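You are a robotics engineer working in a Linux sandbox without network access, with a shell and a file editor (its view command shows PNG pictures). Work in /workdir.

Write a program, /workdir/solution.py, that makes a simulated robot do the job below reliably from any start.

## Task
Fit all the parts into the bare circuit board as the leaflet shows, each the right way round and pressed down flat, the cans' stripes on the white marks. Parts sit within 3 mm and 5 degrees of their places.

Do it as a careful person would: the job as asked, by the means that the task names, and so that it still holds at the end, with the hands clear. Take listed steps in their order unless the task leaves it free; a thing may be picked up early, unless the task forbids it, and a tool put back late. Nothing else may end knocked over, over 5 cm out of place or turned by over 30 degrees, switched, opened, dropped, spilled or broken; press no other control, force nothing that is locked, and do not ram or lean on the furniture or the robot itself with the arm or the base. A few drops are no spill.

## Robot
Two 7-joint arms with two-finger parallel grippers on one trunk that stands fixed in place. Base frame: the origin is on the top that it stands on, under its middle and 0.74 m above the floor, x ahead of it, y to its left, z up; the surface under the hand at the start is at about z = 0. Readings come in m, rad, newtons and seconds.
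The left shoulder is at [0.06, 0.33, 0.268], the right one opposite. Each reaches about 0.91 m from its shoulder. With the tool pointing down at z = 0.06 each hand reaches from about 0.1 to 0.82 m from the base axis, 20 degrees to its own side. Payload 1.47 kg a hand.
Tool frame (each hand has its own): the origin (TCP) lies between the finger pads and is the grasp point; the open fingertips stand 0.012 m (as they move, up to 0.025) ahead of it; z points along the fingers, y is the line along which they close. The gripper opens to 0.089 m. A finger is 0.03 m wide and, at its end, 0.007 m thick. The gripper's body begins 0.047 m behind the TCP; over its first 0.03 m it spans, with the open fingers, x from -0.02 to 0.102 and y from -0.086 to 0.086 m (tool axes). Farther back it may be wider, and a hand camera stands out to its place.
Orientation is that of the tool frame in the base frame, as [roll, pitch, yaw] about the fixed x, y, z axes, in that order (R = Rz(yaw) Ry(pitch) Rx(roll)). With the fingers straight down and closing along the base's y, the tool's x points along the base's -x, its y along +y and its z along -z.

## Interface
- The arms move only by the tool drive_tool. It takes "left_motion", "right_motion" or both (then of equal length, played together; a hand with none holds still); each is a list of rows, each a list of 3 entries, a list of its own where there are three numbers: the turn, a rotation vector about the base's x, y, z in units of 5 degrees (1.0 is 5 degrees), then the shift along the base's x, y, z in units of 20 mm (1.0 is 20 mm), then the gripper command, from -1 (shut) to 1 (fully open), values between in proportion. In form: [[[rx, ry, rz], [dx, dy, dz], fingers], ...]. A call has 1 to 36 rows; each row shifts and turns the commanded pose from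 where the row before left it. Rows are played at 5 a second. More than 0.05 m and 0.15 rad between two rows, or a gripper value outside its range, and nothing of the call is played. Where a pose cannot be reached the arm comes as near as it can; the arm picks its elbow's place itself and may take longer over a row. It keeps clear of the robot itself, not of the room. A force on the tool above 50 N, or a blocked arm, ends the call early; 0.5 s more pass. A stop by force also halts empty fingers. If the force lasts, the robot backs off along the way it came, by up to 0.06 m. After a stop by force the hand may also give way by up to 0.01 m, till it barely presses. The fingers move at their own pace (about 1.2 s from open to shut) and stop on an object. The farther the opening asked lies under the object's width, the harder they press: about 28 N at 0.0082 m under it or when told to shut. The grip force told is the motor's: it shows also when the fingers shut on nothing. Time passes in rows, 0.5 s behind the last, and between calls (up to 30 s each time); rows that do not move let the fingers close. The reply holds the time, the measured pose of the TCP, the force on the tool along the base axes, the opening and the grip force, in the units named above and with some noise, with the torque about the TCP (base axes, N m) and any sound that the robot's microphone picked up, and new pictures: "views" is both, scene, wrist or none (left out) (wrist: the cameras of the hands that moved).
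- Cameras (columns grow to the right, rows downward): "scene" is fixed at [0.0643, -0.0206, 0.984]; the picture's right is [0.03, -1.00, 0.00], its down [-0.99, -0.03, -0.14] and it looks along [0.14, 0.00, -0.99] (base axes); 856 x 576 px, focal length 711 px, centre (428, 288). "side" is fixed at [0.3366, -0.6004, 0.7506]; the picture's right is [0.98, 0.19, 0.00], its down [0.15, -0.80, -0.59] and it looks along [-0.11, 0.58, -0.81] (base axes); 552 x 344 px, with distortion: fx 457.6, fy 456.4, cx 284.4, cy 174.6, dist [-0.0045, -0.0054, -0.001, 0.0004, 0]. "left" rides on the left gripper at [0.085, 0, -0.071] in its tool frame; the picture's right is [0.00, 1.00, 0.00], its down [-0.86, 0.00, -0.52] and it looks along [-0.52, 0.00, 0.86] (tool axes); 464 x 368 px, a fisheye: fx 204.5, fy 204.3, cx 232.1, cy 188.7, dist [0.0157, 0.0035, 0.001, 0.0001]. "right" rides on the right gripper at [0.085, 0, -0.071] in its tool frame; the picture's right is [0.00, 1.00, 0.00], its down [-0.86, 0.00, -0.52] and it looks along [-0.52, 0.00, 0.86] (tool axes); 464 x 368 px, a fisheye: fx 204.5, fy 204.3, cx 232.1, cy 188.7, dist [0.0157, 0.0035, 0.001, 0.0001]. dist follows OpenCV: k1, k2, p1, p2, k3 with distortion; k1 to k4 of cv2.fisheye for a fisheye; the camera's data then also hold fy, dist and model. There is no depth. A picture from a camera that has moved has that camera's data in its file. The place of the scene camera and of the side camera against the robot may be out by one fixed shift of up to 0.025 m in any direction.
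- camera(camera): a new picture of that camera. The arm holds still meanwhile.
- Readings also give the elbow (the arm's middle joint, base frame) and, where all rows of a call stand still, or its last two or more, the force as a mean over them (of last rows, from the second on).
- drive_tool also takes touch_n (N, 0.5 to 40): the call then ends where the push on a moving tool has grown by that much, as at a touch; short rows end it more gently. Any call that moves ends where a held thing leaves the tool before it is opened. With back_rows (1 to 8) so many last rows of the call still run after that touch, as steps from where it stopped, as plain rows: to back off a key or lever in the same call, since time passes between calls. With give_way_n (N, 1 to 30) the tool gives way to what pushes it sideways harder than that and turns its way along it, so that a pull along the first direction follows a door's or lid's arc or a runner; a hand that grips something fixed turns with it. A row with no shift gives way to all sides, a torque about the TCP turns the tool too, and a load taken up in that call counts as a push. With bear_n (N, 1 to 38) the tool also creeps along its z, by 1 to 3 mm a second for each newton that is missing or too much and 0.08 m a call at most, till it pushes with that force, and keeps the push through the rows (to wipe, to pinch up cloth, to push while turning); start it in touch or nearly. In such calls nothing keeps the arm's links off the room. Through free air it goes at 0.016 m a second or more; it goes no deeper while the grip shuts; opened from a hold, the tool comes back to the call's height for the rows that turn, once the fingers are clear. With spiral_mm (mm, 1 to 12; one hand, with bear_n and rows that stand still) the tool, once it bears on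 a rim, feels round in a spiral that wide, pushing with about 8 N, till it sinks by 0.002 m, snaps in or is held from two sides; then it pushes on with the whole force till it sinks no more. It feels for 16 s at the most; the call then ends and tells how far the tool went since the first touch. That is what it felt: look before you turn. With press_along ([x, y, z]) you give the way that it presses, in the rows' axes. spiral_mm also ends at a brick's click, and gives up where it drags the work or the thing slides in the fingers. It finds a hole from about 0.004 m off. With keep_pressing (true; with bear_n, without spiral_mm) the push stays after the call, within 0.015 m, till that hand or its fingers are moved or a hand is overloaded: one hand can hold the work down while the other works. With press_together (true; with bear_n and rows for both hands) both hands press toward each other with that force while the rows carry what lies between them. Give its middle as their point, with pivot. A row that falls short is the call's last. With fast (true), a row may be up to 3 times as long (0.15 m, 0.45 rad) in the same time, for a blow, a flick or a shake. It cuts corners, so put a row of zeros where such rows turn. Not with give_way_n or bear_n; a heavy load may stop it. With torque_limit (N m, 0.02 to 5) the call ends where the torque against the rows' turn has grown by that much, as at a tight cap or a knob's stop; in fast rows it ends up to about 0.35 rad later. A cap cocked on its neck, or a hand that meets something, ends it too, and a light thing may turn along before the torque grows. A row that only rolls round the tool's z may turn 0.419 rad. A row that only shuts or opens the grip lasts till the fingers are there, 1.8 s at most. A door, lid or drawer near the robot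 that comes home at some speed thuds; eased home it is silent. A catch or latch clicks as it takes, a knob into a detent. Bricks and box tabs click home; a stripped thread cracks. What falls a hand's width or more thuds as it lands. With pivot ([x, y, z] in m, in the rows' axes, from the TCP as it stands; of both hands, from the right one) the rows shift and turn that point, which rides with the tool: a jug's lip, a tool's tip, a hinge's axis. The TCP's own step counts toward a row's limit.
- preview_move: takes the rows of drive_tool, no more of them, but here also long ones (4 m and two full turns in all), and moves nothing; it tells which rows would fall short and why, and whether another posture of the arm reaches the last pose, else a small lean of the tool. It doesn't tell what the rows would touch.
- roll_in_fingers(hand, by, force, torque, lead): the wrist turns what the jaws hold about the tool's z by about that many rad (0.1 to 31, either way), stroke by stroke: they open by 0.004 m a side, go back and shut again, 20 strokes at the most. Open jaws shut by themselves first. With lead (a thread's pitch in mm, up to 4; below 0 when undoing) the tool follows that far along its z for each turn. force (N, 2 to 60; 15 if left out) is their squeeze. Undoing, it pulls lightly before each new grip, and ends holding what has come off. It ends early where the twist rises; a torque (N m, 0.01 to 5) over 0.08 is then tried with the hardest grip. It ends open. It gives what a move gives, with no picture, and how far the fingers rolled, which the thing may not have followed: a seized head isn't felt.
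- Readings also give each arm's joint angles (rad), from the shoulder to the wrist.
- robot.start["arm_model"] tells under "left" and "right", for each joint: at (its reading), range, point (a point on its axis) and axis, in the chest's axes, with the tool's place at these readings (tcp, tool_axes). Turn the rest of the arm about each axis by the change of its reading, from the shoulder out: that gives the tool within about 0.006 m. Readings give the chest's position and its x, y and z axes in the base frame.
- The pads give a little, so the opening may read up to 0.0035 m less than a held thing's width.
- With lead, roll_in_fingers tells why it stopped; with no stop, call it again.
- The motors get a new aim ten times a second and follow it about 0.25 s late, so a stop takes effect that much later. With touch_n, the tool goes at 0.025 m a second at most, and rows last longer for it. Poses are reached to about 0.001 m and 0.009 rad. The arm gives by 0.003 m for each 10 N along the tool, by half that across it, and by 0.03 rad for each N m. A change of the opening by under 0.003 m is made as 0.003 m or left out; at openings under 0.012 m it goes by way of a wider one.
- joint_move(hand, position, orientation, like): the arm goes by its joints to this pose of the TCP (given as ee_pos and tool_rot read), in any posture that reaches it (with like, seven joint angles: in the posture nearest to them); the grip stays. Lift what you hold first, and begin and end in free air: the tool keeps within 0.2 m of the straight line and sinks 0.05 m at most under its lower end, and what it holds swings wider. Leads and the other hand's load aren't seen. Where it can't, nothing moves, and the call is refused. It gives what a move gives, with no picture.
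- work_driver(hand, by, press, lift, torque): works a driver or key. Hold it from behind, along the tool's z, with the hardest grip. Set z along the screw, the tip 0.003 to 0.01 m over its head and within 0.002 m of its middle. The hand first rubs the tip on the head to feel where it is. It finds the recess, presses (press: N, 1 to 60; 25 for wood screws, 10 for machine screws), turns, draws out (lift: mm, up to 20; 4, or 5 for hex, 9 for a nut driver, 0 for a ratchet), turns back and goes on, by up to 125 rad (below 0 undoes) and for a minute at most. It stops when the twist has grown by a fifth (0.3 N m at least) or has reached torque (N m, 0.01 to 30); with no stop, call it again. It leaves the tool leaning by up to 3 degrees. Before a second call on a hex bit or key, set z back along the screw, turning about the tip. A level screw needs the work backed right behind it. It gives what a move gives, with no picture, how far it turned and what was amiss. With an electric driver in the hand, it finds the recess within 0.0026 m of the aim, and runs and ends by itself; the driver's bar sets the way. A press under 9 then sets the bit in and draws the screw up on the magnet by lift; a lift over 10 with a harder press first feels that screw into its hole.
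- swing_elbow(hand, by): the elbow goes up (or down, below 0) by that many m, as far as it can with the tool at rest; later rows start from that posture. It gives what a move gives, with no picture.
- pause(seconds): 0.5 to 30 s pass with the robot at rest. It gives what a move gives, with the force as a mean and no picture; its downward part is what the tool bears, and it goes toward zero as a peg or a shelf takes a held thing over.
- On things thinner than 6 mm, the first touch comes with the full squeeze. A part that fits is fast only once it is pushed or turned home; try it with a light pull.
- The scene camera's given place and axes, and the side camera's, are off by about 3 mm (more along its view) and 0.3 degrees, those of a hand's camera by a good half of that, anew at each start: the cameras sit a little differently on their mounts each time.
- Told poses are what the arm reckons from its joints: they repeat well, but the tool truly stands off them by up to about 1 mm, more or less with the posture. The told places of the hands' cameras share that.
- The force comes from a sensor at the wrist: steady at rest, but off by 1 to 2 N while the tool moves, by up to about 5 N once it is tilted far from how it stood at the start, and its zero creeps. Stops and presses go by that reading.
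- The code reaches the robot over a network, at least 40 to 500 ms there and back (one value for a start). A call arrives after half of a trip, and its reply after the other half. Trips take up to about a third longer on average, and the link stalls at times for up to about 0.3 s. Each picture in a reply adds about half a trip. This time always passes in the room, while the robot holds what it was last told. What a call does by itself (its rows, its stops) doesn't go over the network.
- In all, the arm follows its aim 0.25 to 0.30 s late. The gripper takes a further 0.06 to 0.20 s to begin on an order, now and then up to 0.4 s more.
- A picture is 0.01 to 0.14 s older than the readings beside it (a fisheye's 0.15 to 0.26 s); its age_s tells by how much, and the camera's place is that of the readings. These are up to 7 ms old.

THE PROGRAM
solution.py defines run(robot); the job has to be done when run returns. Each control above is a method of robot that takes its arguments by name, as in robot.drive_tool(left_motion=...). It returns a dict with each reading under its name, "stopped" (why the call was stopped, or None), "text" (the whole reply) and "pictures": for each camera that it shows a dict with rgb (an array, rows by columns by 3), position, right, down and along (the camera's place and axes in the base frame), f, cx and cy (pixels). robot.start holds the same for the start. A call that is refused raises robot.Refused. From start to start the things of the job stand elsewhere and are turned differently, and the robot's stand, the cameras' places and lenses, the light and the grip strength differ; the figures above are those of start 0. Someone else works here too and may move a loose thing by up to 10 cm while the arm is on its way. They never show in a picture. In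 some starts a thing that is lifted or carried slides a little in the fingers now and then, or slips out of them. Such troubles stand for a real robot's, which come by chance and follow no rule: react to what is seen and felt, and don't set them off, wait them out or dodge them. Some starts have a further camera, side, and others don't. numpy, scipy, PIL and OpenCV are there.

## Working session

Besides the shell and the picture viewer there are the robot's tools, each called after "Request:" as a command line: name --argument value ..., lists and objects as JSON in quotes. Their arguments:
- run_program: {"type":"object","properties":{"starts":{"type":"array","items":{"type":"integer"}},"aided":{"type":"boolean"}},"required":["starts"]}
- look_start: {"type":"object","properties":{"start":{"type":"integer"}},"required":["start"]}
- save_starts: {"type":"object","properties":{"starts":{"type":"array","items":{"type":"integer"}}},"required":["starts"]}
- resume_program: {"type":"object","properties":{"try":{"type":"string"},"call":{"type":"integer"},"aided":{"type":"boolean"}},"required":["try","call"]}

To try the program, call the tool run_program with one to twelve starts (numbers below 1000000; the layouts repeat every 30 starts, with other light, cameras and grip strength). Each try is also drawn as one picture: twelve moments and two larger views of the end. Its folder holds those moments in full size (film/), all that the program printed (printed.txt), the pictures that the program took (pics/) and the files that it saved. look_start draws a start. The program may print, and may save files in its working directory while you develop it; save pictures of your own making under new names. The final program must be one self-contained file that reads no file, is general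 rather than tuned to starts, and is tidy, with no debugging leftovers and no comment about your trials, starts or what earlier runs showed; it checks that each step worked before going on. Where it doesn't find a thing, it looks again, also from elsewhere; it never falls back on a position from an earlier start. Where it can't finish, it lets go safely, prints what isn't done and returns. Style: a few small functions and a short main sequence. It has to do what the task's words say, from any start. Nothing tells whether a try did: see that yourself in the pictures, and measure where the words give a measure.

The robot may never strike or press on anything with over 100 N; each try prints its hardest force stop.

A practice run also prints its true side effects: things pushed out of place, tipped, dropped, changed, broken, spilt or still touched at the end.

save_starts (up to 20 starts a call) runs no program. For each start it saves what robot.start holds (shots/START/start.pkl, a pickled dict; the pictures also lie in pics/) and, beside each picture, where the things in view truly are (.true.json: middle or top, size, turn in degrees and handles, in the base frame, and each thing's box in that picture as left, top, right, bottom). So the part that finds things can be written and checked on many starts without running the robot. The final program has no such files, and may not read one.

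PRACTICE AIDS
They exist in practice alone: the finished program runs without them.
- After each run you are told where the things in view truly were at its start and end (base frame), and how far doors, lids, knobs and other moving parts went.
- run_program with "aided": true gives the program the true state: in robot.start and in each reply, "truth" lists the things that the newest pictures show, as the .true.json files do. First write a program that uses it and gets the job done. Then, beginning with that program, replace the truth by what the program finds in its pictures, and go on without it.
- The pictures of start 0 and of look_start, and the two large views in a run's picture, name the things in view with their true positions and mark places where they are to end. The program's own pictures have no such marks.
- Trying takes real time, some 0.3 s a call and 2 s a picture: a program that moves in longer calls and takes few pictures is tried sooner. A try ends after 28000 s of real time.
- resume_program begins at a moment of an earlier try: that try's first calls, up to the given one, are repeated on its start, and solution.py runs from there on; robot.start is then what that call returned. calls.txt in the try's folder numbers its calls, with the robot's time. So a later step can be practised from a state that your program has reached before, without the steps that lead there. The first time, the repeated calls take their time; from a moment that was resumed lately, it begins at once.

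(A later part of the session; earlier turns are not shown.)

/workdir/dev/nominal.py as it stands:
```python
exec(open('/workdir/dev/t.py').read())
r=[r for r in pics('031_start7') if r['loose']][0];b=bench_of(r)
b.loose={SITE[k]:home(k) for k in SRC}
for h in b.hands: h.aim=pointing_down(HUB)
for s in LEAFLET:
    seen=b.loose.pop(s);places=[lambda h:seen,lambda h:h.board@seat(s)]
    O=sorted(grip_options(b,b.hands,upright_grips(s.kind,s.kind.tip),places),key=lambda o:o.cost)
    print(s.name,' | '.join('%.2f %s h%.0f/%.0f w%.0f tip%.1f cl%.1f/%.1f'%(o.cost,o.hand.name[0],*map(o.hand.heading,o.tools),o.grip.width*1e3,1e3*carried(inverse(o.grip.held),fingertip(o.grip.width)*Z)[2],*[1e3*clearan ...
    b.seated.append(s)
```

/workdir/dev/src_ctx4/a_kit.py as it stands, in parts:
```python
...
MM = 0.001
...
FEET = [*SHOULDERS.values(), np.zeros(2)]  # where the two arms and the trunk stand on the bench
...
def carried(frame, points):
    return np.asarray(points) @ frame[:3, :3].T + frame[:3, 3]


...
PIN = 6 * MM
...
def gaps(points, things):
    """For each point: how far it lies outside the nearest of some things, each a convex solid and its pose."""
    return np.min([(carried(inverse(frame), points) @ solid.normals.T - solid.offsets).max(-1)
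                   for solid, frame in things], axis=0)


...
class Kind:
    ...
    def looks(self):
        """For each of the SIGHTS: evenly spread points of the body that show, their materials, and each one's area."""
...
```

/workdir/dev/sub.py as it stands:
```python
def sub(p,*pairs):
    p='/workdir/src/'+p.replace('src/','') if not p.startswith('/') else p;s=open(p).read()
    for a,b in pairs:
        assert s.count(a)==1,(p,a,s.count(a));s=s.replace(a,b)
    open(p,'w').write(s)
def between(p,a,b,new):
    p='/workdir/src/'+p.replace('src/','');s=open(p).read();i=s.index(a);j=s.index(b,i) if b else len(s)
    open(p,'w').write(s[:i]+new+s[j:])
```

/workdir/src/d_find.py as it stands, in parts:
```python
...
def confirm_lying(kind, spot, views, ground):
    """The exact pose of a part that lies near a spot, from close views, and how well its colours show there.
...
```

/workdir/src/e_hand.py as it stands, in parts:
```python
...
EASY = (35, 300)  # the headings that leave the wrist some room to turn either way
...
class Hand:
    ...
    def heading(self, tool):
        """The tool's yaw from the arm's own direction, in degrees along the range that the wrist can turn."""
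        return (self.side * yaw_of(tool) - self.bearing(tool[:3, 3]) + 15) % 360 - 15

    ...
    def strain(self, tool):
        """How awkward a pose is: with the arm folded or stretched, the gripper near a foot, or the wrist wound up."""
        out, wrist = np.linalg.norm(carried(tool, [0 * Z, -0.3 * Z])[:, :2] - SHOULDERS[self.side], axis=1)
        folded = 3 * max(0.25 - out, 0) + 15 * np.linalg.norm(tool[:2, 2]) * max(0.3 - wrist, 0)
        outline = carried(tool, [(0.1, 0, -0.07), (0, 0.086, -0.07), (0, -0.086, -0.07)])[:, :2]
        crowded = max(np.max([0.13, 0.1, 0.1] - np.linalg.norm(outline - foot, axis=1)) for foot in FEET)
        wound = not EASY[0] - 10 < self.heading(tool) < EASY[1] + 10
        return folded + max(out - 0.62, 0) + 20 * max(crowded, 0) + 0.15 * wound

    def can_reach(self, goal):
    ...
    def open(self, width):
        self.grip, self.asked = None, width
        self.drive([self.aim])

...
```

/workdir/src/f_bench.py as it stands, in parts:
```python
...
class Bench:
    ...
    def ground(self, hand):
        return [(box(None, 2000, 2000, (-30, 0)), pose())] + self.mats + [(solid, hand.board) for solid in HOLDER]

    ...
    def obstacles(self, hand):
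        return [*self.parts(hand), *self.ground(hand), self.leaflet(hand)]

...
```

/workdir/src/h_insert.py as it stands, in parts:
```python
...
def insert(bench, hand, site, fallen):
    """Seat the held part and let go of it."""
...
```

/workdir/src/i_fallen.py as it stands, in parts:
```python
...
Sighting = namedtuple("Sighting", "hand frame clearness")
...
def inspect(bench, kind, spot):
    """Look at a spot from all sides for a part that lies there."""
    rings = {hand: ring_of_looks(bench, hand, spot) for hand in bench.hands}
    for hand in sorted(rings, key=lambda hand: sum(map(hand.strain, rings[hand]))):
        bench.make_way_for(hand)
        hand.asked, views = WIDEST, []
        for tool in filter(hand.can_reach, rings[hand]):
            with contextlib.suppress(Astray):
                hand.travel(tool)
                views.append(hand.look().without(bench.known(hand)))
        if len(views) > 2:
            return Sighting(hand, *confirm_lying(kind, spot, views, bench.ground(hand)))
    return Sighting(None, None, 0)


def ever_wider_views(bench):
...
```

```bash
cd /workdir && export OMP_NUM_THREADS=1 OPENBLAS_NUM_THREADS=1 && cat > /tmp/ed4.py <<'EOF'
import sys; sys.path.insert(0,'/workdir/dev')
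from sub import *
sub('e_hand.py',
("""        outline = carried(tool, [(0.1, 0, -0.07), (0, 0.086, -0.07), (0, -0.086, -0.07)])[:, :2]
        crowded = max(np.max([0.13, 0.1, 0.1] - np.linalg.norm(outline - foot, axis=1)) for foot in FEET)
        wound = not EASY[0] - 10 < self.heading(tool) < EASY[1] + 10
        return folded + max(out - 0.62, 0) + 20 * max(crowded, 0) + 0.15 * wound
""","""        outline = carried(tool, [(0.1, 0, -0.07), (0, 0.086, -0.07), (0, -0.086, -0.07)])[:, None, :2]
        camera, *sides = np.linalg.norm(outline - FEET, axis=-1).min(1)
        crowded = 5 * max(0.13 - camera, 0) + 20 * max(0.1 - min(camera, *sides), 0)
        wound = not EASY[0] - 10 < self.heading(tool) < EASY[1] + 10
        return folded + max(out - 0.62, 0) + crowded + 0.15 * wound
"""))
EOF
python3 /tmp/ed4.py && ./build.sh && cat dev/t.py && time python3 dev/nominal.py
```

```text
1504 solution.py
import pickle,sys,glob,time
for f in sorted(glob.glob('/workdir/src/[a-y]_*.py')): exec(compile(open(f).read(),f,'exec'))
np.set_printoptions(precision=2,suppress=True,linewidth=200)
SRC=dict(K1=(.198,-.223),BZ=(.198,.163),T2=(.198,.225),J1=(.198,.287),C5=(.198,-.285),C6=(.198,-.347),F1=(.26,.225),F2=(.26,.287),C1=(.26,.163),C2=(.322,.225),C3=(.322,.287),U1=(.26,-.223),Q1=(.322,-.232),Q2=(.322,-.338),C4=(.26,-.347),L1=(.26,-.291),T1=(.322,.16))
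SITE={s.name:s for s in LEAFLET}
def pics(run): return [r for r in pickle.load(open('/workdir/runs/%s/log.pkl'%run,'rb')) if r.get('tag') and r.get('pictures')]
g=lambda r:list(r['pictures'].values())[0]
def tool(r,arm): return pose(r[arm+'_ee_pos'],Rotation.from_euler('xyz',r[arm+'_tool_rot']).as_matrix())
def sheet(ims,cols,f):
    n=max(i.shape[0] for i in ims);m=max(i.shape[1] for i in ims);rows=-(-len(ims)//cols);M=np.zeros((rows*n,cols*m,3),np.uint8)
    for k,i in enumerate(ims): M[k//cols*n:k//cols*n+i.shape[0],k%cols*m:k%cols*m+i.shape[1]]=i
    cv2.imwrite(f,M[...,::-1])
def overlay(kind,frame,view,n=300,others=(),margin=0.004,text=None,gamma=0.75):
    mid=carried(frame,kind.middle);ahead=unit(mid-view.place);a=unit(np.cross(ahead,view.axes[:,1]));b=np.cross(ahead,a)
    t=np.linspace(-1,1,n)*(kind.radius+margin);P=mid+np.dstack(np.meshgrid(t,t))@np.array([a,b])
    im=(255*(np.clip(view.sample(P),0,255)/255)**gamma).astype(np.uint8);rays=unit(P-view.place)
    for sol,fr,col in [(kind.whole,frame,(0,255,255))]+[(s,f,(255,0,255)) for s,f in others]:
        f=cast(sol,fr,view.place,rays)[0].reshape(n,n);e=np.zeros((n,n),bool);e[1:]|=f[1:]!=f[:-1];e[:,1:]|=f[:,1:]!=f[:,:-1]
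        im[e]=(0.45*im[e]+0.55*np.array(col)).astype(np.uint8)
    if text: im=np.ascontiguousarray(im);cv2.putText(im,text,(3,14),0,0.45,(255,255,0),1)
    return im
import os
CAL=pickle.load(open('/workdir/dev/cal.pkl','rb')) if os.path.exists('/workdir/dev/cal.pkl') else {}
def home(k): return pose([*SRC[k],MAT_TOP],turn(Z,-90))
def wire(view,things,scale=2,gamma=0.7):
    im=np.ascontiguousarray(cv2.resize((255*(view.rgb/255)**gamma).astype(np.uint8),None,fx=scale,fy=scale,interpolation=cv2.INTER_CUBIC))
    for s,F in things:
        C=s.corners;on=np.abs(C@s.normals.T-s.offsets)<2e-5
        for i in range(len(C)):
            for j in range(i):
                if (on[i]&on[j]).sum()>=2:
                    p=view.pixels(carried(F,np.linspace(C[i],C[j],12)));cv2.polylines(im,[((p+.5)*scale*16-8).astype(np.int32)],False,(255,255,0),1,cv2.LINE_AA,4)
    return im
def evid(kind,frame,view,n=110):
    mid=carried(frame,kind.middle);view=view.weighed(kind,mid);ahead=unit(mid-view.place);a=unit(np.cross(ahead,view.axes[:,1]));b=np.cross(ahead,a)
    t=np.linspace(-1,1,n)*(kind.radius+.004);P=mid+np.dstack(np.meshgrid(t,t))@np.array([a,b])
    im=np.clip(view.sample(P),0,255).astype(np.uint8);f=cast(kind.body,frame,view.place,unit(P-view.place))[0].reshape(n,n)
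    mats=np.array([kind.materials.index(s.material) for s in kind.body]);r,c=view.cells(P)
    E=np.where(f>=0,view.evidence[mats[f//6],r,c],view.evidence[mats].max(0)[r,c])*view.open[r,c]
    e=np.repeat(np.clip((E+2)*64,0,255).astype(np.uint8)[...,None],3,2)
    m=np.zeros((n,n),bool);m[1:]|=f[1:]//6!=f[:-1]//6;m[:,1:]|=f[:,1:]//6!=f[:,:-1]//6;e[m]=(255,0,0)
    return np.vstack([im[::-1,::-1],e[::-1,::-1]])
NOM=pose([.085,0,-.071],Rotation.from_matrix(np.array([[0,1,0],[-.856,0,-.517],[-.517,0,.856]]).T).as_matrix())
def view_of(r,mount=None):
    return View(g(r),r['tool'],r['mount'] if mount is None else mount).without([(s,r['tool']) for s in fingers(max(r['opening'],0))])
def recal(run):
    L=pics(run);out={}
    for arm in('left','right'):
        V=[view_of(r,NOM) for r in L if r['arm']==arm and r['tag'][1]=='calibrate']
        out[arm]=fit_board(V,pose([.245,-.03,.0196],turn(Z,-90)),NOM,(6*MM,3*MM,1*MM),1)
    for r in L: r['board'],r['mount']=out[r['arm']][:2]
    return L,out
def dsc(F,ref): return '%s%s'%(((F[:3,3]-ref[:3,3])*1000).round(1),np.degrees(turn_between(ref,F)).round(1))
TRUE_BOARD=pose([.245,-.03,.02],turn(Z,-90))
def crop(kind,F,v,n=230,edges=True,margin=.003):
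    mid=carried(F,kind.middle);a=unit(mid-v.place);b=unit(np.cross(a,Z));c=np.cross(a,b)
    t=np.linspace(-1,1,n)*(kind.radius+margin);P=mid+np.dstack(np.meshgrid(t,t))@np.array([b,c])
    im=np.ascontiguousarray((255*(np.clip(v.sample(P),0,255)/255)**.7).astype(np.uint8))
    if edges:
        f=cast(kind.whole,F,v.place,unit(P-v.place))[0].reshape(n,n);e=np.zeros((n,n),bool);e[1:]|=f[1:]!=f[:-1];e[:,1:]|=f[:,1:]!=f[:,:-1]
        im[e]=(0.6*im[e]+0.4*np.array((0,255,255))).astype(np.uint8)
    return im
def cropat(p,v,r=0.022,n=220):
    a=unit(p-v.place);b=unit(np.cross(a,Z));c=np.cross(a,b)
    t=np.linspace(-1,1,n)*r;P=p+np.dstack(np.meshgrid(t,t))@np.array([b,c])
    return np.ascontiguousarray((255*(np.clip(v.sample(P),0,255)/255)**.7).astype(np.uint8))
def grouped(run): return [(k,list(v)) for k,v in itertools.groupby(pics(run),key=lambda r:r['tag'])]
class FakeRobot:
    def __init__(s): s.start=pickle.load(open('/workdir/shots/6/start.pkl','rb'))
def bench_of(r):
    b=Bench(FakeRobot())
    for h in b.hands: h.board=r['board']
    b.mats=[(box(None,*(s/MM),(-14,0)),f) for s,f in r['mats']];b.loose={SITE[k]:f for k,f in r['loose'].items()};b.seated=[SITE[k] for k in r['seated']]
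    return b
TRUTH_NAME=dict(K='relay',B='buzzer',J='terminal',F='fuse',U='card',Q='sink',L='inductor',T2='small trans',T1='large',C1='black can',C2='black can',C3='black can',C4='brown',C5='film',C6='film')
def truth_of(r,name):
    key=TRUTH_NAME.get(name) or TRUTH_NAME[name[0]]
    c=[t for t in r['truth'] or [] if key in t['name']]
    return min(c,key=lambda t:np.linalg.norm(t['centre'][:2]-r['tool'][:2,3])) if c else None
K1 0.14 l h256/252 w19 tip7.0 cl7.0/1.0 | 0.17 l h76/72 w19 tip7.0 cl7.0/1.0 | 0.23 l h166/162 w15 tip3.0 cl3.0/0.0
BZ 0.06 r h74/64 w12 tip2.0 cl2.0/2.0 | 0.10 l h50/65 w12 tip2.0 cl2.0/2.0 | 0.30 r h254/244 w12 tip2.0 cl2.0/2.0
T2 0.08 r h256/247 w19 tip4.0 cl4.0/0.9 | 0.09 r h256/247 w19 tip6.0 cl6.0/1.3 | 0.12 r h256/247 w19 tip8.0 cl8.0/1.3
J1 0.58 r h257/249 w16 tip6.0 cl6.0/-0.8 | 0.61 r h257/249 w16 tip8.0 cl8.0/-0.8 | 0.87 r h167/159 w12 tip8.0 cl8.0/2.0
C5 0.06 l h257/248 w25 tip5.0 cl5.0/1.8 | 0.09 l h257/248 w25 tip7.0 cl7.0/1.8 | 0.12 l h257/248 w25 tip9.0 cl9.0/1.8
C6 0.28 l h258/251 w25 tip9.0 cl9.0/-0.0 | 0.54 r h173/241 w25 tip9.0 cl9.0/-0.0 | 0.83 l h258/251 w25 tip5.0 cl5.0/-1.2
F1 0.00 r h70/60 w19 tip3.5 cl3.5/3.5 | 0.03 r h70/60 w19 tip5.5 cl5.5/5.5 | 0.05 r h250/240 w19 tip3.5 cl3.5/3.5
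F2 0.08 r h252/243 w19 tip3.5 cl3.5/3.5 | 0.11 r h252/243 w19 tip5.5 cl5.5/5.5 | 0.13 r h72/63 w19 tip3.5 cl3.5/3.5
C1 0.13 r h68/57 w16 tip14.0 cl14.0/0.0 | 0.13 l h40/54 w16 tip14.0 cl14.0/0.0 | 0.43 r h248/237 w16 tip14.0 cl14.0/0.0
C2 0.14 r h65/60 w16 tip14.0 cl14.0/-0.0 | 0.29 l h22/57 w16 tip14.0 cl14.0/-0.0 | 0.44 r h245/240 w16 tip14.0 cl8.4/-0.0
C3 0.05 r h67/63 w16 tip10.0 cl10.0/2.8 | 0.08 r h67/63 w16 tip12.0 cl12.0/3.5 | 0.11 r h67/63 w16 tip14.0 cl14.0/3.5
U1 0.11 l h250/249 w40 tip16.0 cl16.0/0.3 | 0.14 l h250/249 w40 tip20.0 cl20.0/1.0 | 0.14 l h250/249 w40 tip18.0 cl18.0/0.3
Q1 0.00 r h110/143 w12 tip22.0 cl22.0/22.0 | 0.00 l h155/147 w12 tip22.0 cl22.0/22.0 | 0.03 r h110/143 w12 tip24.0 cl24.0/24.0
Q2 0.00 r h88/136 w12 tip22.0 cl22.0/18.0 | 0.03 r h88/136 w12 tip24.0 cl24.0/18.0 | 0.06 r h88/136 w12 tip26.0 cl25.7/20.0
C4 0.23 l h74/64 w25 tip22.0 cl20.9/9.4 | 0.26 l h74/64 w25 tip24.0 cl20.9/9.4 | 0.29 l h74/64 w25 tip26.0 cl21.0/9.4
L1 0.08 l h252/247 w14 tip15.0 cl15.0/3.2 | 0.11 l h252/247 w14 tip17.0 cl17.0/3.2 | 0.14 l h252/247 w14 tip19.0 cl19.0/3.2
T1 0.01 r h62/58 w42 tip18.0 cl18.0/1.3 | 0.01 l h33/62 w42 tip18.0 cl18.0/1.3 | 0.04 r h62/58 w42 tip20.0 cl20.0/1.3
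real	0m19.611s
user	0m18.565s
sys	0m0.929s
```

```bash
cd /workdir && export OMP_NUM_THREADS=1 OPENBLAS_NUM_THREADS=1 && cat dev/why.py dev/v28.py dev/p28.py && time python3 dev/why.py 032_start14:J1:0 032_start14:J1:1 032_start20:J1:0
```

```text
exec(open('/workdir/dev/t.py').read())
_l=likeness;LAST={}
def likeness(kind,frames,views):
    c,s=_l(kind,frames,views);LAST.update(c=c,s0=s.copy(),s=s,f=frames,v=views);return c,s
def inspections(run,name):
    out=[]
    for (n,caller),rs in grouped(run):
        if caller=='inspect' and n==name:
            for k,g_ in itertools.groupby(rs,key=lambda r:(r['arm'],*np.round(r['tool'][1,3:4]/.004))): out.append(list(g_))
    return [g for g in out if len(g)>2]
def why(rs,name,spot=None,show=3):
    b=bench_of(rs[0]);h=b.hands[0];kind=SITE[name].kind
    if spot is None: spot=np.r_[np.max([r['tool'][0,3] for r in rs]),np.mean([r['tool'][1,3] for r in rs]),0]
    spot[2]=ground_under(spot,b.ground(h))+kind.size.min()/2
    views=[view_of(r).without(b.known(h)) for r in rs];F=confirm_lying(kind,spot,views,b.ground(h));T=truth_of(rs[-1],name)
    print(name,spot*1000,T and (T['centre'],T['yaw'],T['tilt']),F is not None)
    for i in np.argsort(-LAST['s'])[:show]:
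        f=LAST['f'][i];print('  ',carried(f,kind.middle)*1000,'z',f[:3,2],'x',f[:3,0],'col %.2f s0 %.2f s %.2f'%(LAST['c'][i],LAST['s0'][i],LAST['s'][i]))
    return LAST['f'][LAST['s'].argmax()],views
if __name__=='__main__':
    ims=[]
    for a in sys.argv[1:]:
        run,name,k=a.split(':');F,views=why(inspections(run,name)[int(k)],name,show=6)
        ims+=[crop(SITE[name].kind,F,v,200,margin=.006,edges=False) for v in views];ims+=[ims[-1]*0]*(-len(ims)%6)
    sheet(ims,6,'v/a.png')
exec(open('/workdir/dev/t.py').read())
runs=sys.argv[1].split(',');only=sys.argv[2:]
ims=[];OUT={}
for run in runs:
  for gi,((name,caller),rs) in enumerate(grouped(run)):
    if caller!='inspect' or len(rs)<3 or (only and name not in only): continue
    b=bench_of(rs[0]);h=b.hands[0];kind=SITE[name].kind;spot=np.r_[np.mean([r['tool'][:2,3] for r in rs],0),0];spot[2]=ground_under(spot,b.ground(h))+kind.size.min()/2
    views=[view_of(r).without(b.known(h)) for r in rs];t=time.time();F,C=confirm_lying(kind,spot,views,b.ground(h));F=F if C>.2 else None;T=truth_of(rs[-1],name)
    print(run,gi,name,T and (T['centre'],T['yaw'],T['tilt']),'%.0fs'%(time.time()-t),F is not None and (carried(F,kind.middle)*1000,F[:3,2],F[:3,0]))
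    if F is not None:
        OUT[run,gi]=F;ims+=[crop(kind,F,v,150,margin=.007) for v in views[::2][:3]];ims+=[ims[-1]*0]*(-len(ims)%3)
sheet(ims,9,'v/a.png')
old=pickle.load(open('dev/lying.pkl','rb')) if os.path.exists('dev/lying.pkl') else {};old.update(OUT);pickle.dump(old,open('dev/lying.pkl','wb'))
exec(open('/workdir/dev/t.py').read())
LY=pickle.load(open('dev/lying.pkl','rb'));G={}
for (run,gi),F in LY.items():
    if run not in G: G[run]=grouped(run)
    (name,_),rs=G[run][gi];site=SITE[name];kind=site.kind;b=bench_of(rs[0]);b.loose={s:f for s,f in b.loose.items() if f[2,2]>.999 and abs(f[2,3]-.0145)<.002}
    places=[lambda h:F,lambda h:h.board@seat(site)];t=time.time();out=[]
    for nm,gr,pl in(('top',top_grips,places),('side',side_grips,places[:1]),('any',any_grips,places[:1])):
        o=sorted(grip_options(b,b.hands,gr(kind,F),pl),key=lambda o:o.cost)
        out.append('%s %s'%(nm,o and '%.2f %s h%d w%d gap%.1f'%(o[0].cost,o[0].hand.name[0],o[0].hand.heading(o[0].tools[0]),o[0].grip.width*1000,1000*clearance(o[0].tools[0],o[0].grip.width,b.obstacles(b.hands[0])))))
    print(run[-6:],name,(carried(F,kind.middle)*1000).round(),F[:3,2].round(1),' | '.join(out),'%.0fs'%(time.time()-t))
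J1 [197.8  285.82  20.05] ([0.198, 0.287, 0.02], -90.0, 0) True
   [198.72 286.79  22.54] z [-0.  0.  1.] x [ 0. -1.  0.] col 1.24 s0 -1.30 s -1.20
   [198.84 286.8   22.49] z [-0.  0.  1.] x [-0.  1. -0.] col 1.19 s0 -1.37 s -1.27
   [198.74 286.76  22.52] z [-0.01  0.02  1.  ] x [ 0.01 -1.    0.02] col 1.23 s0 -1.31 s -1.31
   [198.94 286.74  22.44] z [-0.02  0.02  1.  ] x [-0.01  1.   -0.02] col 1.20 s0 -1.36 s -1.36
   [198.7  286.77  22.52] z [ 0. -0. -1.] x [-0.01  1.   -0.  ] col 1.05 s0 -1.87 s -1.47
   [198.8  286.8   22.52] z [ 0. -0. -1.] x [ 0.01 -1.    0.  ] col 1.03 s0 -1.90 s -1.50
J1 [242.2  -51.07  26.28] ([0.244, -0.054, 0.032], 2.0, 180) True
   [243.65 -54.16  28.22] z [ 0. -0. -1.] x [1.   0.02 0.  ] col 0.31 s0 -5.59 s -5.19
   [243.65 -54.15  28.22] z [ 0. -0. -1.] x [1.   0.02 0.  ] col 0.31 s0 -5.59 s -5.20
   [243.62 -54.16  28.18] z [ 0. -0. -1.] x [-1.   -0.02 -0.  ] col 0.29 s0 -5.67 s -5.28
   [243.61 -54.16  28.18] z [ 0. -0. -1.] x [-1.   -0.02 -0.  ] col 0.29 s0 -5.67 s -5.28
   [244.   -54.23  27.99] z [ 0.04 -0.   -1.  ] x [1.   0.03 0.04] col 0.31 s0 -5.57 s -5.28
   [243.95 -54.36  27.98] z [ 0.03 -0.02 -1.  ] x [1.   0.03 0.03] col 0.32 s0 -5.58 s -5.28
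J1 [199.1  285.05  20.05] ([0.198, 0.287, 0.02], -90.0, 0) True
   [199.01 286.14  22.33] z [-0.  0.  1.] x [-0.01 -1.    0.  ] col 1.22 s0 -1.79 s -1.69
   [199.15 286.14  22.29] z [-0.  0.  1.] x [ 0.01  1.   -0.  ] col 1.18 s0 -1.86 s -1.76
   [199.04 286.1   22.24] z [-0.02  0.01  1.  ] x [-0.01 -1.    0.01] col 1.22 s0 -1.78 s -1.78
   [199.22 286.09  22.16] z [-0.03  0.02  1.  ] x [ 0.01  1.   -0.02] col 1.19 s0 -1.82 s -1.82
   [198.99 286.17  22.33] z [ 0. -0. -1.] x [ 0.01  1.   -0.  ] col 1.08 s0 -2.32 s -1.92
   [199.1  286.21  22.32] z [ 0. -0. -1.] x [-0.01 -1.    0.  ] col 1.06 s0 -2.35 s -1.95
real	0m23.870s
user	0m22.956s
sys	0m0.650s
```

```bash
cd /workdir && export OMP_NUM_THREADS=1 OPENBLAS_NUM_THREADS=1 && ls runs | tail -30 && (time python3 dev/v28.py 028_start4,028_start5,028_start6,028_start8,032_start14) 2>&1 | cut -c1-200
```

```text
018_start1
018_start2
019_start1
019_start2
019_start3
019_start7
020_start1
020_start2
020_start7
021_start7
022_start7
023_start2
024_start1
025_start1
026_start3
027_start1
028_start4
028_start5
028_start6
028_start8
029_start6
030_start6
031_start11
031_start14
031_start7
031_start9
032_start0
032_start14
032_start20
032_start21
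Still running in the background as job /tmp/bash_jobs.1000/f3faad9af4bd (pid 9112).
```

```bash
cat /tmp/bash_jobs.1000/f3faad9af4bd/rc; cat /tmp/bash_jobs.1000/f3faad9af4bd/stdout | tail -60; ps aux | grep python | head
```

```text
0
020_start1
020_start2
020_start7
021_start7
022_start7
023_start2
024_start1
025_start1
026_start3
027_start1
028_start4
028_start5
028_start6
028_start8
029_start6
030_start6
031_start11
031_start14
031_start7
031_start9
032_start0
032_start14
032_start20
032_start21
028_start4 6 K1 ([0.205, -0.116, 0.031], -94.0, 0) 9s (array([ 205.27, -116.17,   34.19]), array([-0.,  0.,  1.]), array([ 0.06,  1.  , -0.  ]))
028_start4 13 C1 ([0.266, 0.113, 0.008], -180.0, 90) 10s (array([266.36, 110.09,   8.41]), array([ 0.02, -1.  , -0.04]), array([-0.08,  0.04, -1.  ]))
028_start4 16 Q1 ([0.241, 0.022, 0.03], 74.0, 90) 143s (array([243.15,  20.74,  28.47]), array([ 0.93, -0.31, -0.18]), array([0.32, 0.95, 0.  ]))
028_start5 6 BZ ([0.286, 0.12, 0.006], 37.0, 90) 11s (array([283.97, 123.31,   5.88]), array([-0.6,  0.8,  0. ]), array([0.79, 0.6 , 0.13]))
028_start5 9 J1 ([0.198, 0.287, 0.02], -92.0, 0) 12s False
028_start5 19 T1 None 28s (array([363.54,  14.2 ,  27.51]), array([-0.,  0.,  1.]), array([0.18, 0.98, 0.  ]))
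028_start6 10 C6 ([0.197, -0.171, 0.013], -58.0, 90) 10s (array([ 196.43, -167.23,   13.25]), array([ 0.06,  1.  , -0.  ]), array([-0., -0., -1.]))
028_start6 13 C2 ([0.285, 0.115, 0.012], -90.0, 53) 14s (array([285.16, 117.37,  13.66]), array([-0.01,  0.79,  0.61]), array([ 0.01, -0.61,  0.79]))
028_start6 18 L1 ([0.234, -0.09, 0.028], 100.0, 91) 31s (array([233.39, -87.72,  28.04]), array([-0.18,  0.98, -0.02]), array([-0.  ,  0.02,  1.  ]))
028_start8 6 BZ ([0.216, 0.111, 0.006], -5.0, 90) 14s (array([216.78, 114.05,   5.61]), array([ 0.08,  1.  , -0.  ]), array([ 1.  , -0.08,  0.03]))
028_start8 9 T2 ([0.273, 0.12, 0.008], 95.0, 95) 10s (array([269.81, 119.98,   6.21]), array([-0.99, -0.1 , -0.06]), array([-0.1 ,  0.99,  0.  ]))
028_start8 12 F2 ([0.245, 0.119, 0.002], -90.0, 87) 7s (array([241.53, 119.08,   2.35]), array([-1.  ,  0.01,  0.05]), array([-0.01, -1.  ,  0.  ]))
028_start8 15 Q2 ([0.309, -0.218, 0.042], 173.0, 90) 117s (array([ 309.09, -220.56,   41.9 ]), array([-0., -1.,  0.]), array([ 0., -0., -1.]))
028_start8 20 T1 None 62s (array([199.4 ,   3.1 ,  37.36]), array([-0.97,  0.24, -0.05]), array([-0.24, -0.97,  0.  ]))
032_start14 7 BZ ([0.193, 0.122, 0.008], 128.0, 180) 14s (array([193.49, 122.43,   4.58]), array([ 0., -0., -1.]), array([-0.65,  0.76, -0.  ]))
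032_start14 9 BZ ([0.193, 0.122, 0.008], 128.0, 180) 14s (array([193.61, 122.58,   4.65]), array([ 0., -0., -1.]), array([ 0.66, -0.75,  0.  ]))
032_start14 11 BZ ([0.193, 0.122, 0.008], 128.0, 180) 14s (array([193.42, 122.48,   4.77]), array([ 0., -0., -1.]), array([ 0.66, -0.75,  0.  ]))
032_start14 13 BZ ([0.193, 0.122, 0.008], 128.0, 180) 14s (array([193.55, 122.44,   4.76]), array([ 0., -0., -1.]), array([-0.79,  0.62, -0.  ]))
032_start14 15 BZ ([0.193, 0.122, 0.008], 128.0, 180) 14s (array([193.33, 122.51,   4.61]), array([ 0., -0., -1.]), array([-0.55,  0.84, -0.  ]))
032_start14 17 BZ ([0.193, 0.122, 0.008], 128.0, 180) 13s (array([193.46, 122.44,   4.48]), array([ 0., -0., -1.]), array([-0.53,  0.85, -0.  ]))
032_start14 19 BZ ([0.193, 0.122, 0.008], 128.0, 180) 14s (array([193.45, 122.29,   4.71]), array([ 0., -0., -1.]), array([ 0.7 , -0.72,  0.  ]))
032_start14 21 BZ ([0.193, 0.122, 0.008], 128.0, 180) 13s (array([193.52, 122.42,   4.6 ]), array([ 0., -0., -1.]), array([-0.74,  0.67, -0.  ]))
032_start14 23 BZ ([0.193, 0.122, 0.008], 128.0, 180) 13s (array([193.56, 122.41,   4.6 ]), array([ 0., -0., -1.]), array([-0.64,  0.77, -0.  ]))
032_start14 26 J1 ([0.198, 0.287, 0.02], -90.0, 0) 5s (array([198.72, 286.79,  22.54]), array([-0.,  0.,  1.]), array([ 0., -1.,  0.]))
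032_start14 28 J1 ([0.244, -0.054, 0.032], 2.0, 180) 37s (array([243.74, -54.28,  28.48]), array([ 0., -0., -1.]), array([-1.  , -0.01, -0.  ]))
032_start14 30 J1 ([0.244, -0.054, 0.032], 2.0, 180) 12s (array([234.95,  32.18,  61.97]), array([-0.27, -0.12, -0.96]), array([-0.68, -0.68,  0.28]))
032_start14 32 J1 ([0.244, -0.054, 0.032], 2.0, 180) 11s (array([234.54,  31.  ,  64.31]), array([0.46, 0.89, 0.01]), array([-0.49,  0.26, -0.83]))
032_start14 34 J1 ([0.244, -0.054, 0.032], 2.0, 180) 26s (array([243.81, -54.33,  28.32]), array([ 0., -0., -1.]), array([-1.  , -0.02, -0.  ]))
032_start14 36 J1 ([0.244, -0.054, 0.032], 2.0, 180) 11s (array([236.08,  31.29,  61.77]), array([ 0.77,  0.63, -0.1 ]), array([-0.26,  0.17, -0.95]))
032_start14 38 J1 ([0.244, -0.054, 0.032], 2.0, 180) 13s (array([243.45, -54.2 ,  28.52]), array([1.  , 0.04, 0.  ]), array([ 0., -0., -1.]))
032_start14 40 J1 ([0.244, -0.054, 0.032], 2.0, 180) 37s False
032_start14 42 J1 ([0.244, -0.054, 0.032], 2.0, 180) 27s False

real	13m1.648s
user	12m48.061s
sys	0m11.303s
agent     9141  0.0  0.0   4320  2600 ?        S    13:14   0:00 grep python
```

```bash
cd /workdir && export OMP_NUM_THREADS=1 OPENBLAS_NUM_THREADS=1 && python3 - <<'EOF'
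import pickle
L=pickle.load(open('dev/lying.pkl','rb'))
for k in list(L):
    if k[0]=='032_start14' and k[1] not in (7,26,28): del L[k]
pickle.dump(L,open('dev/lying.pkl','wb'));print(list(L))
EOF
(time timeout 560 python3 dev/p28.py) 2>&1 | cut -c1-220
```

```text
[('028_start4', 6), ('028_start4', 13), ('028_start4', 16), ('028_start5', 6), ('028_start5', 19), ('028_start6', 10), ('028_start6', 13), ('028_start6', 18), ('028_start8', 6), ('028_start8', 9), ('028_start8', 12), ('028_start8', 15), ('028_start8', 20), ('032_start14', 7), ('032_start14', 26), ('032_start14', 28)]
start4 K1 [ 205. -116.   34.] [-0.  0.  1.] top 0.06 l h67 w19 gap3.1 | side [] | any 1.15 l h69 w19 gap1.0 12s
start4 C1 [266. 110.   8.] [ 0. -1. -0.] top [] | side 3.90 r h154 w16 gap-3.8 | any 1.01 r h153 w16 gap2.5 18s
start4 Q1 [243.  21.  28.] [ 0.9 -0.3 -0.2] top [] | side 0.71 r h82 w56 gap1.5 | any 1.37 r h80 w56 gap-0.3 15s
start5 BZ [284. 123.   6.] [-0.6  0.8  0. ] top [] | side 1.39 r h295 w11 gap-1.6 | any 1.71 r h153 w17 gap1.2 17s
start5 T1 [364.  14.  28.] [-0.  0.  1.] top 0.01 r h58 w42 gap11.2 | side [] | any 1.12 r h59 w42 gap9.8 13s
start6 C6 [ 196. -167.   13.] [ 0.1  1.  -0. ] top [] | side 0.76 l h162 w9 gap0.5 | any 1.06 l h161 w9 gap0.5 14s
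start6 C2 [285. 117.  14.] [-0.   0.8  0.6] top 8.31 r h153 w16 gap-14.6 | side 5.83 l h137 w16 gap-9.6 | any 1.10 r h152 w16 gap0.9 21s
start6 L1 [233. -88.  28.] [-0.2  1.  -0. ] top [] | side 0.31 l h168 w35 gap1.9 | any 1.01 l h167 w35 gap2.4 10s
start8 BZ [217. 114.   6.] [ 0.1  1.  -0. ] top [] | side 5.06 l h141 w11 gap-8.5 | any 1.01 r h164 w11 gap1.4 16s
start8 T2 [270. 120.   6.] [-1.  -0.1 -0.1] top [] | side 4.23 r h237 w19 gap-7.0 | any 1.62 r h148 w24 gap0.6 17s
start8 F2 [242. 119.   2.] [-1.  0.  0.] top [] | side 3.93 r h246 w19 gap-6.4 | any 1.58 r h158 w18 gap0.4 17s
start8 Q2 [ 309. -221.   42.] [-0. -1.  0.] top [] | side 0.31 r h116 w16 gap24.6 | any 1.01 l h155 w16 gap24.6 20s
start8 T1 [199.   3.  37.] [-1.   0.2 -0. ] top [] | side 0.31 r h258 w42 gap6.4 | any 1.01 r h261 w42 gap7.3 11s
tart14 BZ [193. 122.   5.] [ 0. -0. -1.] top [] | side [] | any 1.88 r h163 w11 gap0.6 15s
tart14 J1 [199. 287.  23.] [-0.  0.  1.] top 0.56 r h257 w16 gap4.0 | side [] | any 1.22 r h257 w16 gap2.6 16s
tart14 J1 [244. -54.  28.] [ 0. -0. -1.] top [] | side [] | any 1.21 r h145 w16 gap2.3 14s

real	4m8.924s
user	4m1.305s
sys	0m7.312s
```

View /workdir/v/a.png

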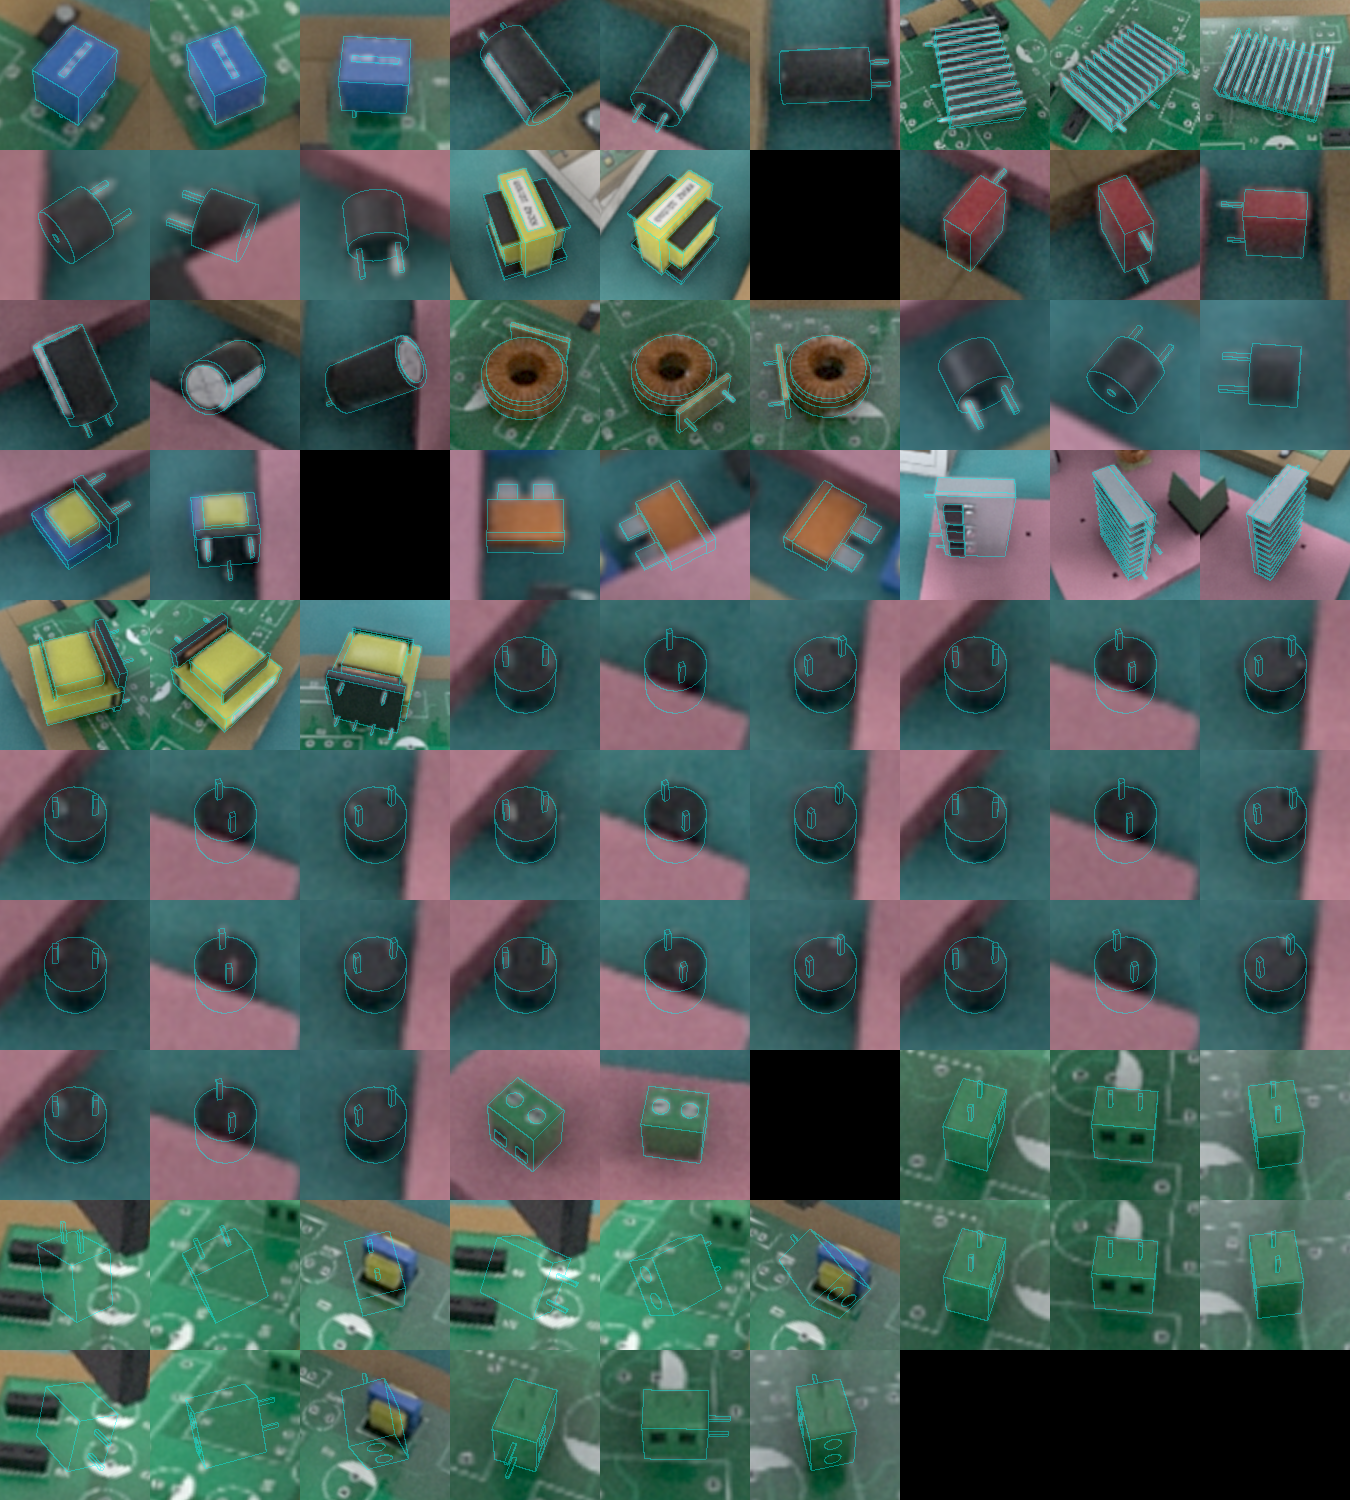

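```bash
cd /workdir && export OMP_NUM_THREADS=1 OPENBLAS_NUM_THREADS=1 && cat > /tmp/ed5.py <<'EOF'
import sys; sys.path.insert(0,'/workdir/dev')
from sub import *
sub('i_fallen.py',
("""        if len(views) > 2:
            return Sighting(hand, *confirm_lying(kind, spot, views, bench.ground(hand)))
""","""        if len(views) > 2:
            frame, clearness = confirm_lying(kind, spot, views, bench.ground(hand))
            afloat = gaps(carried(frame, kind.looks[0][::10].reshape(-1, 3)), bench.obstacles(hand)).min() > PIN + 3 * MM
            return Sighting(hand, frame, 0 if afloat else clearness)
"""))
EOF
python3 /tmp/ed5.py && cp -r src dev/src_ctx5
python3 dev/plan.py "SEED=2;LOOK=0;ALL=0;TRIES=6" "4:K1 BZ T2 J1" "5:C5 F1 C1" "6:U1 Q1 C4" "8:L1 T1 C2"; ./build.sh dev/z0.py /tmp/cfg.py dev/zdrop.py
```

```text
1613 solution.py
```

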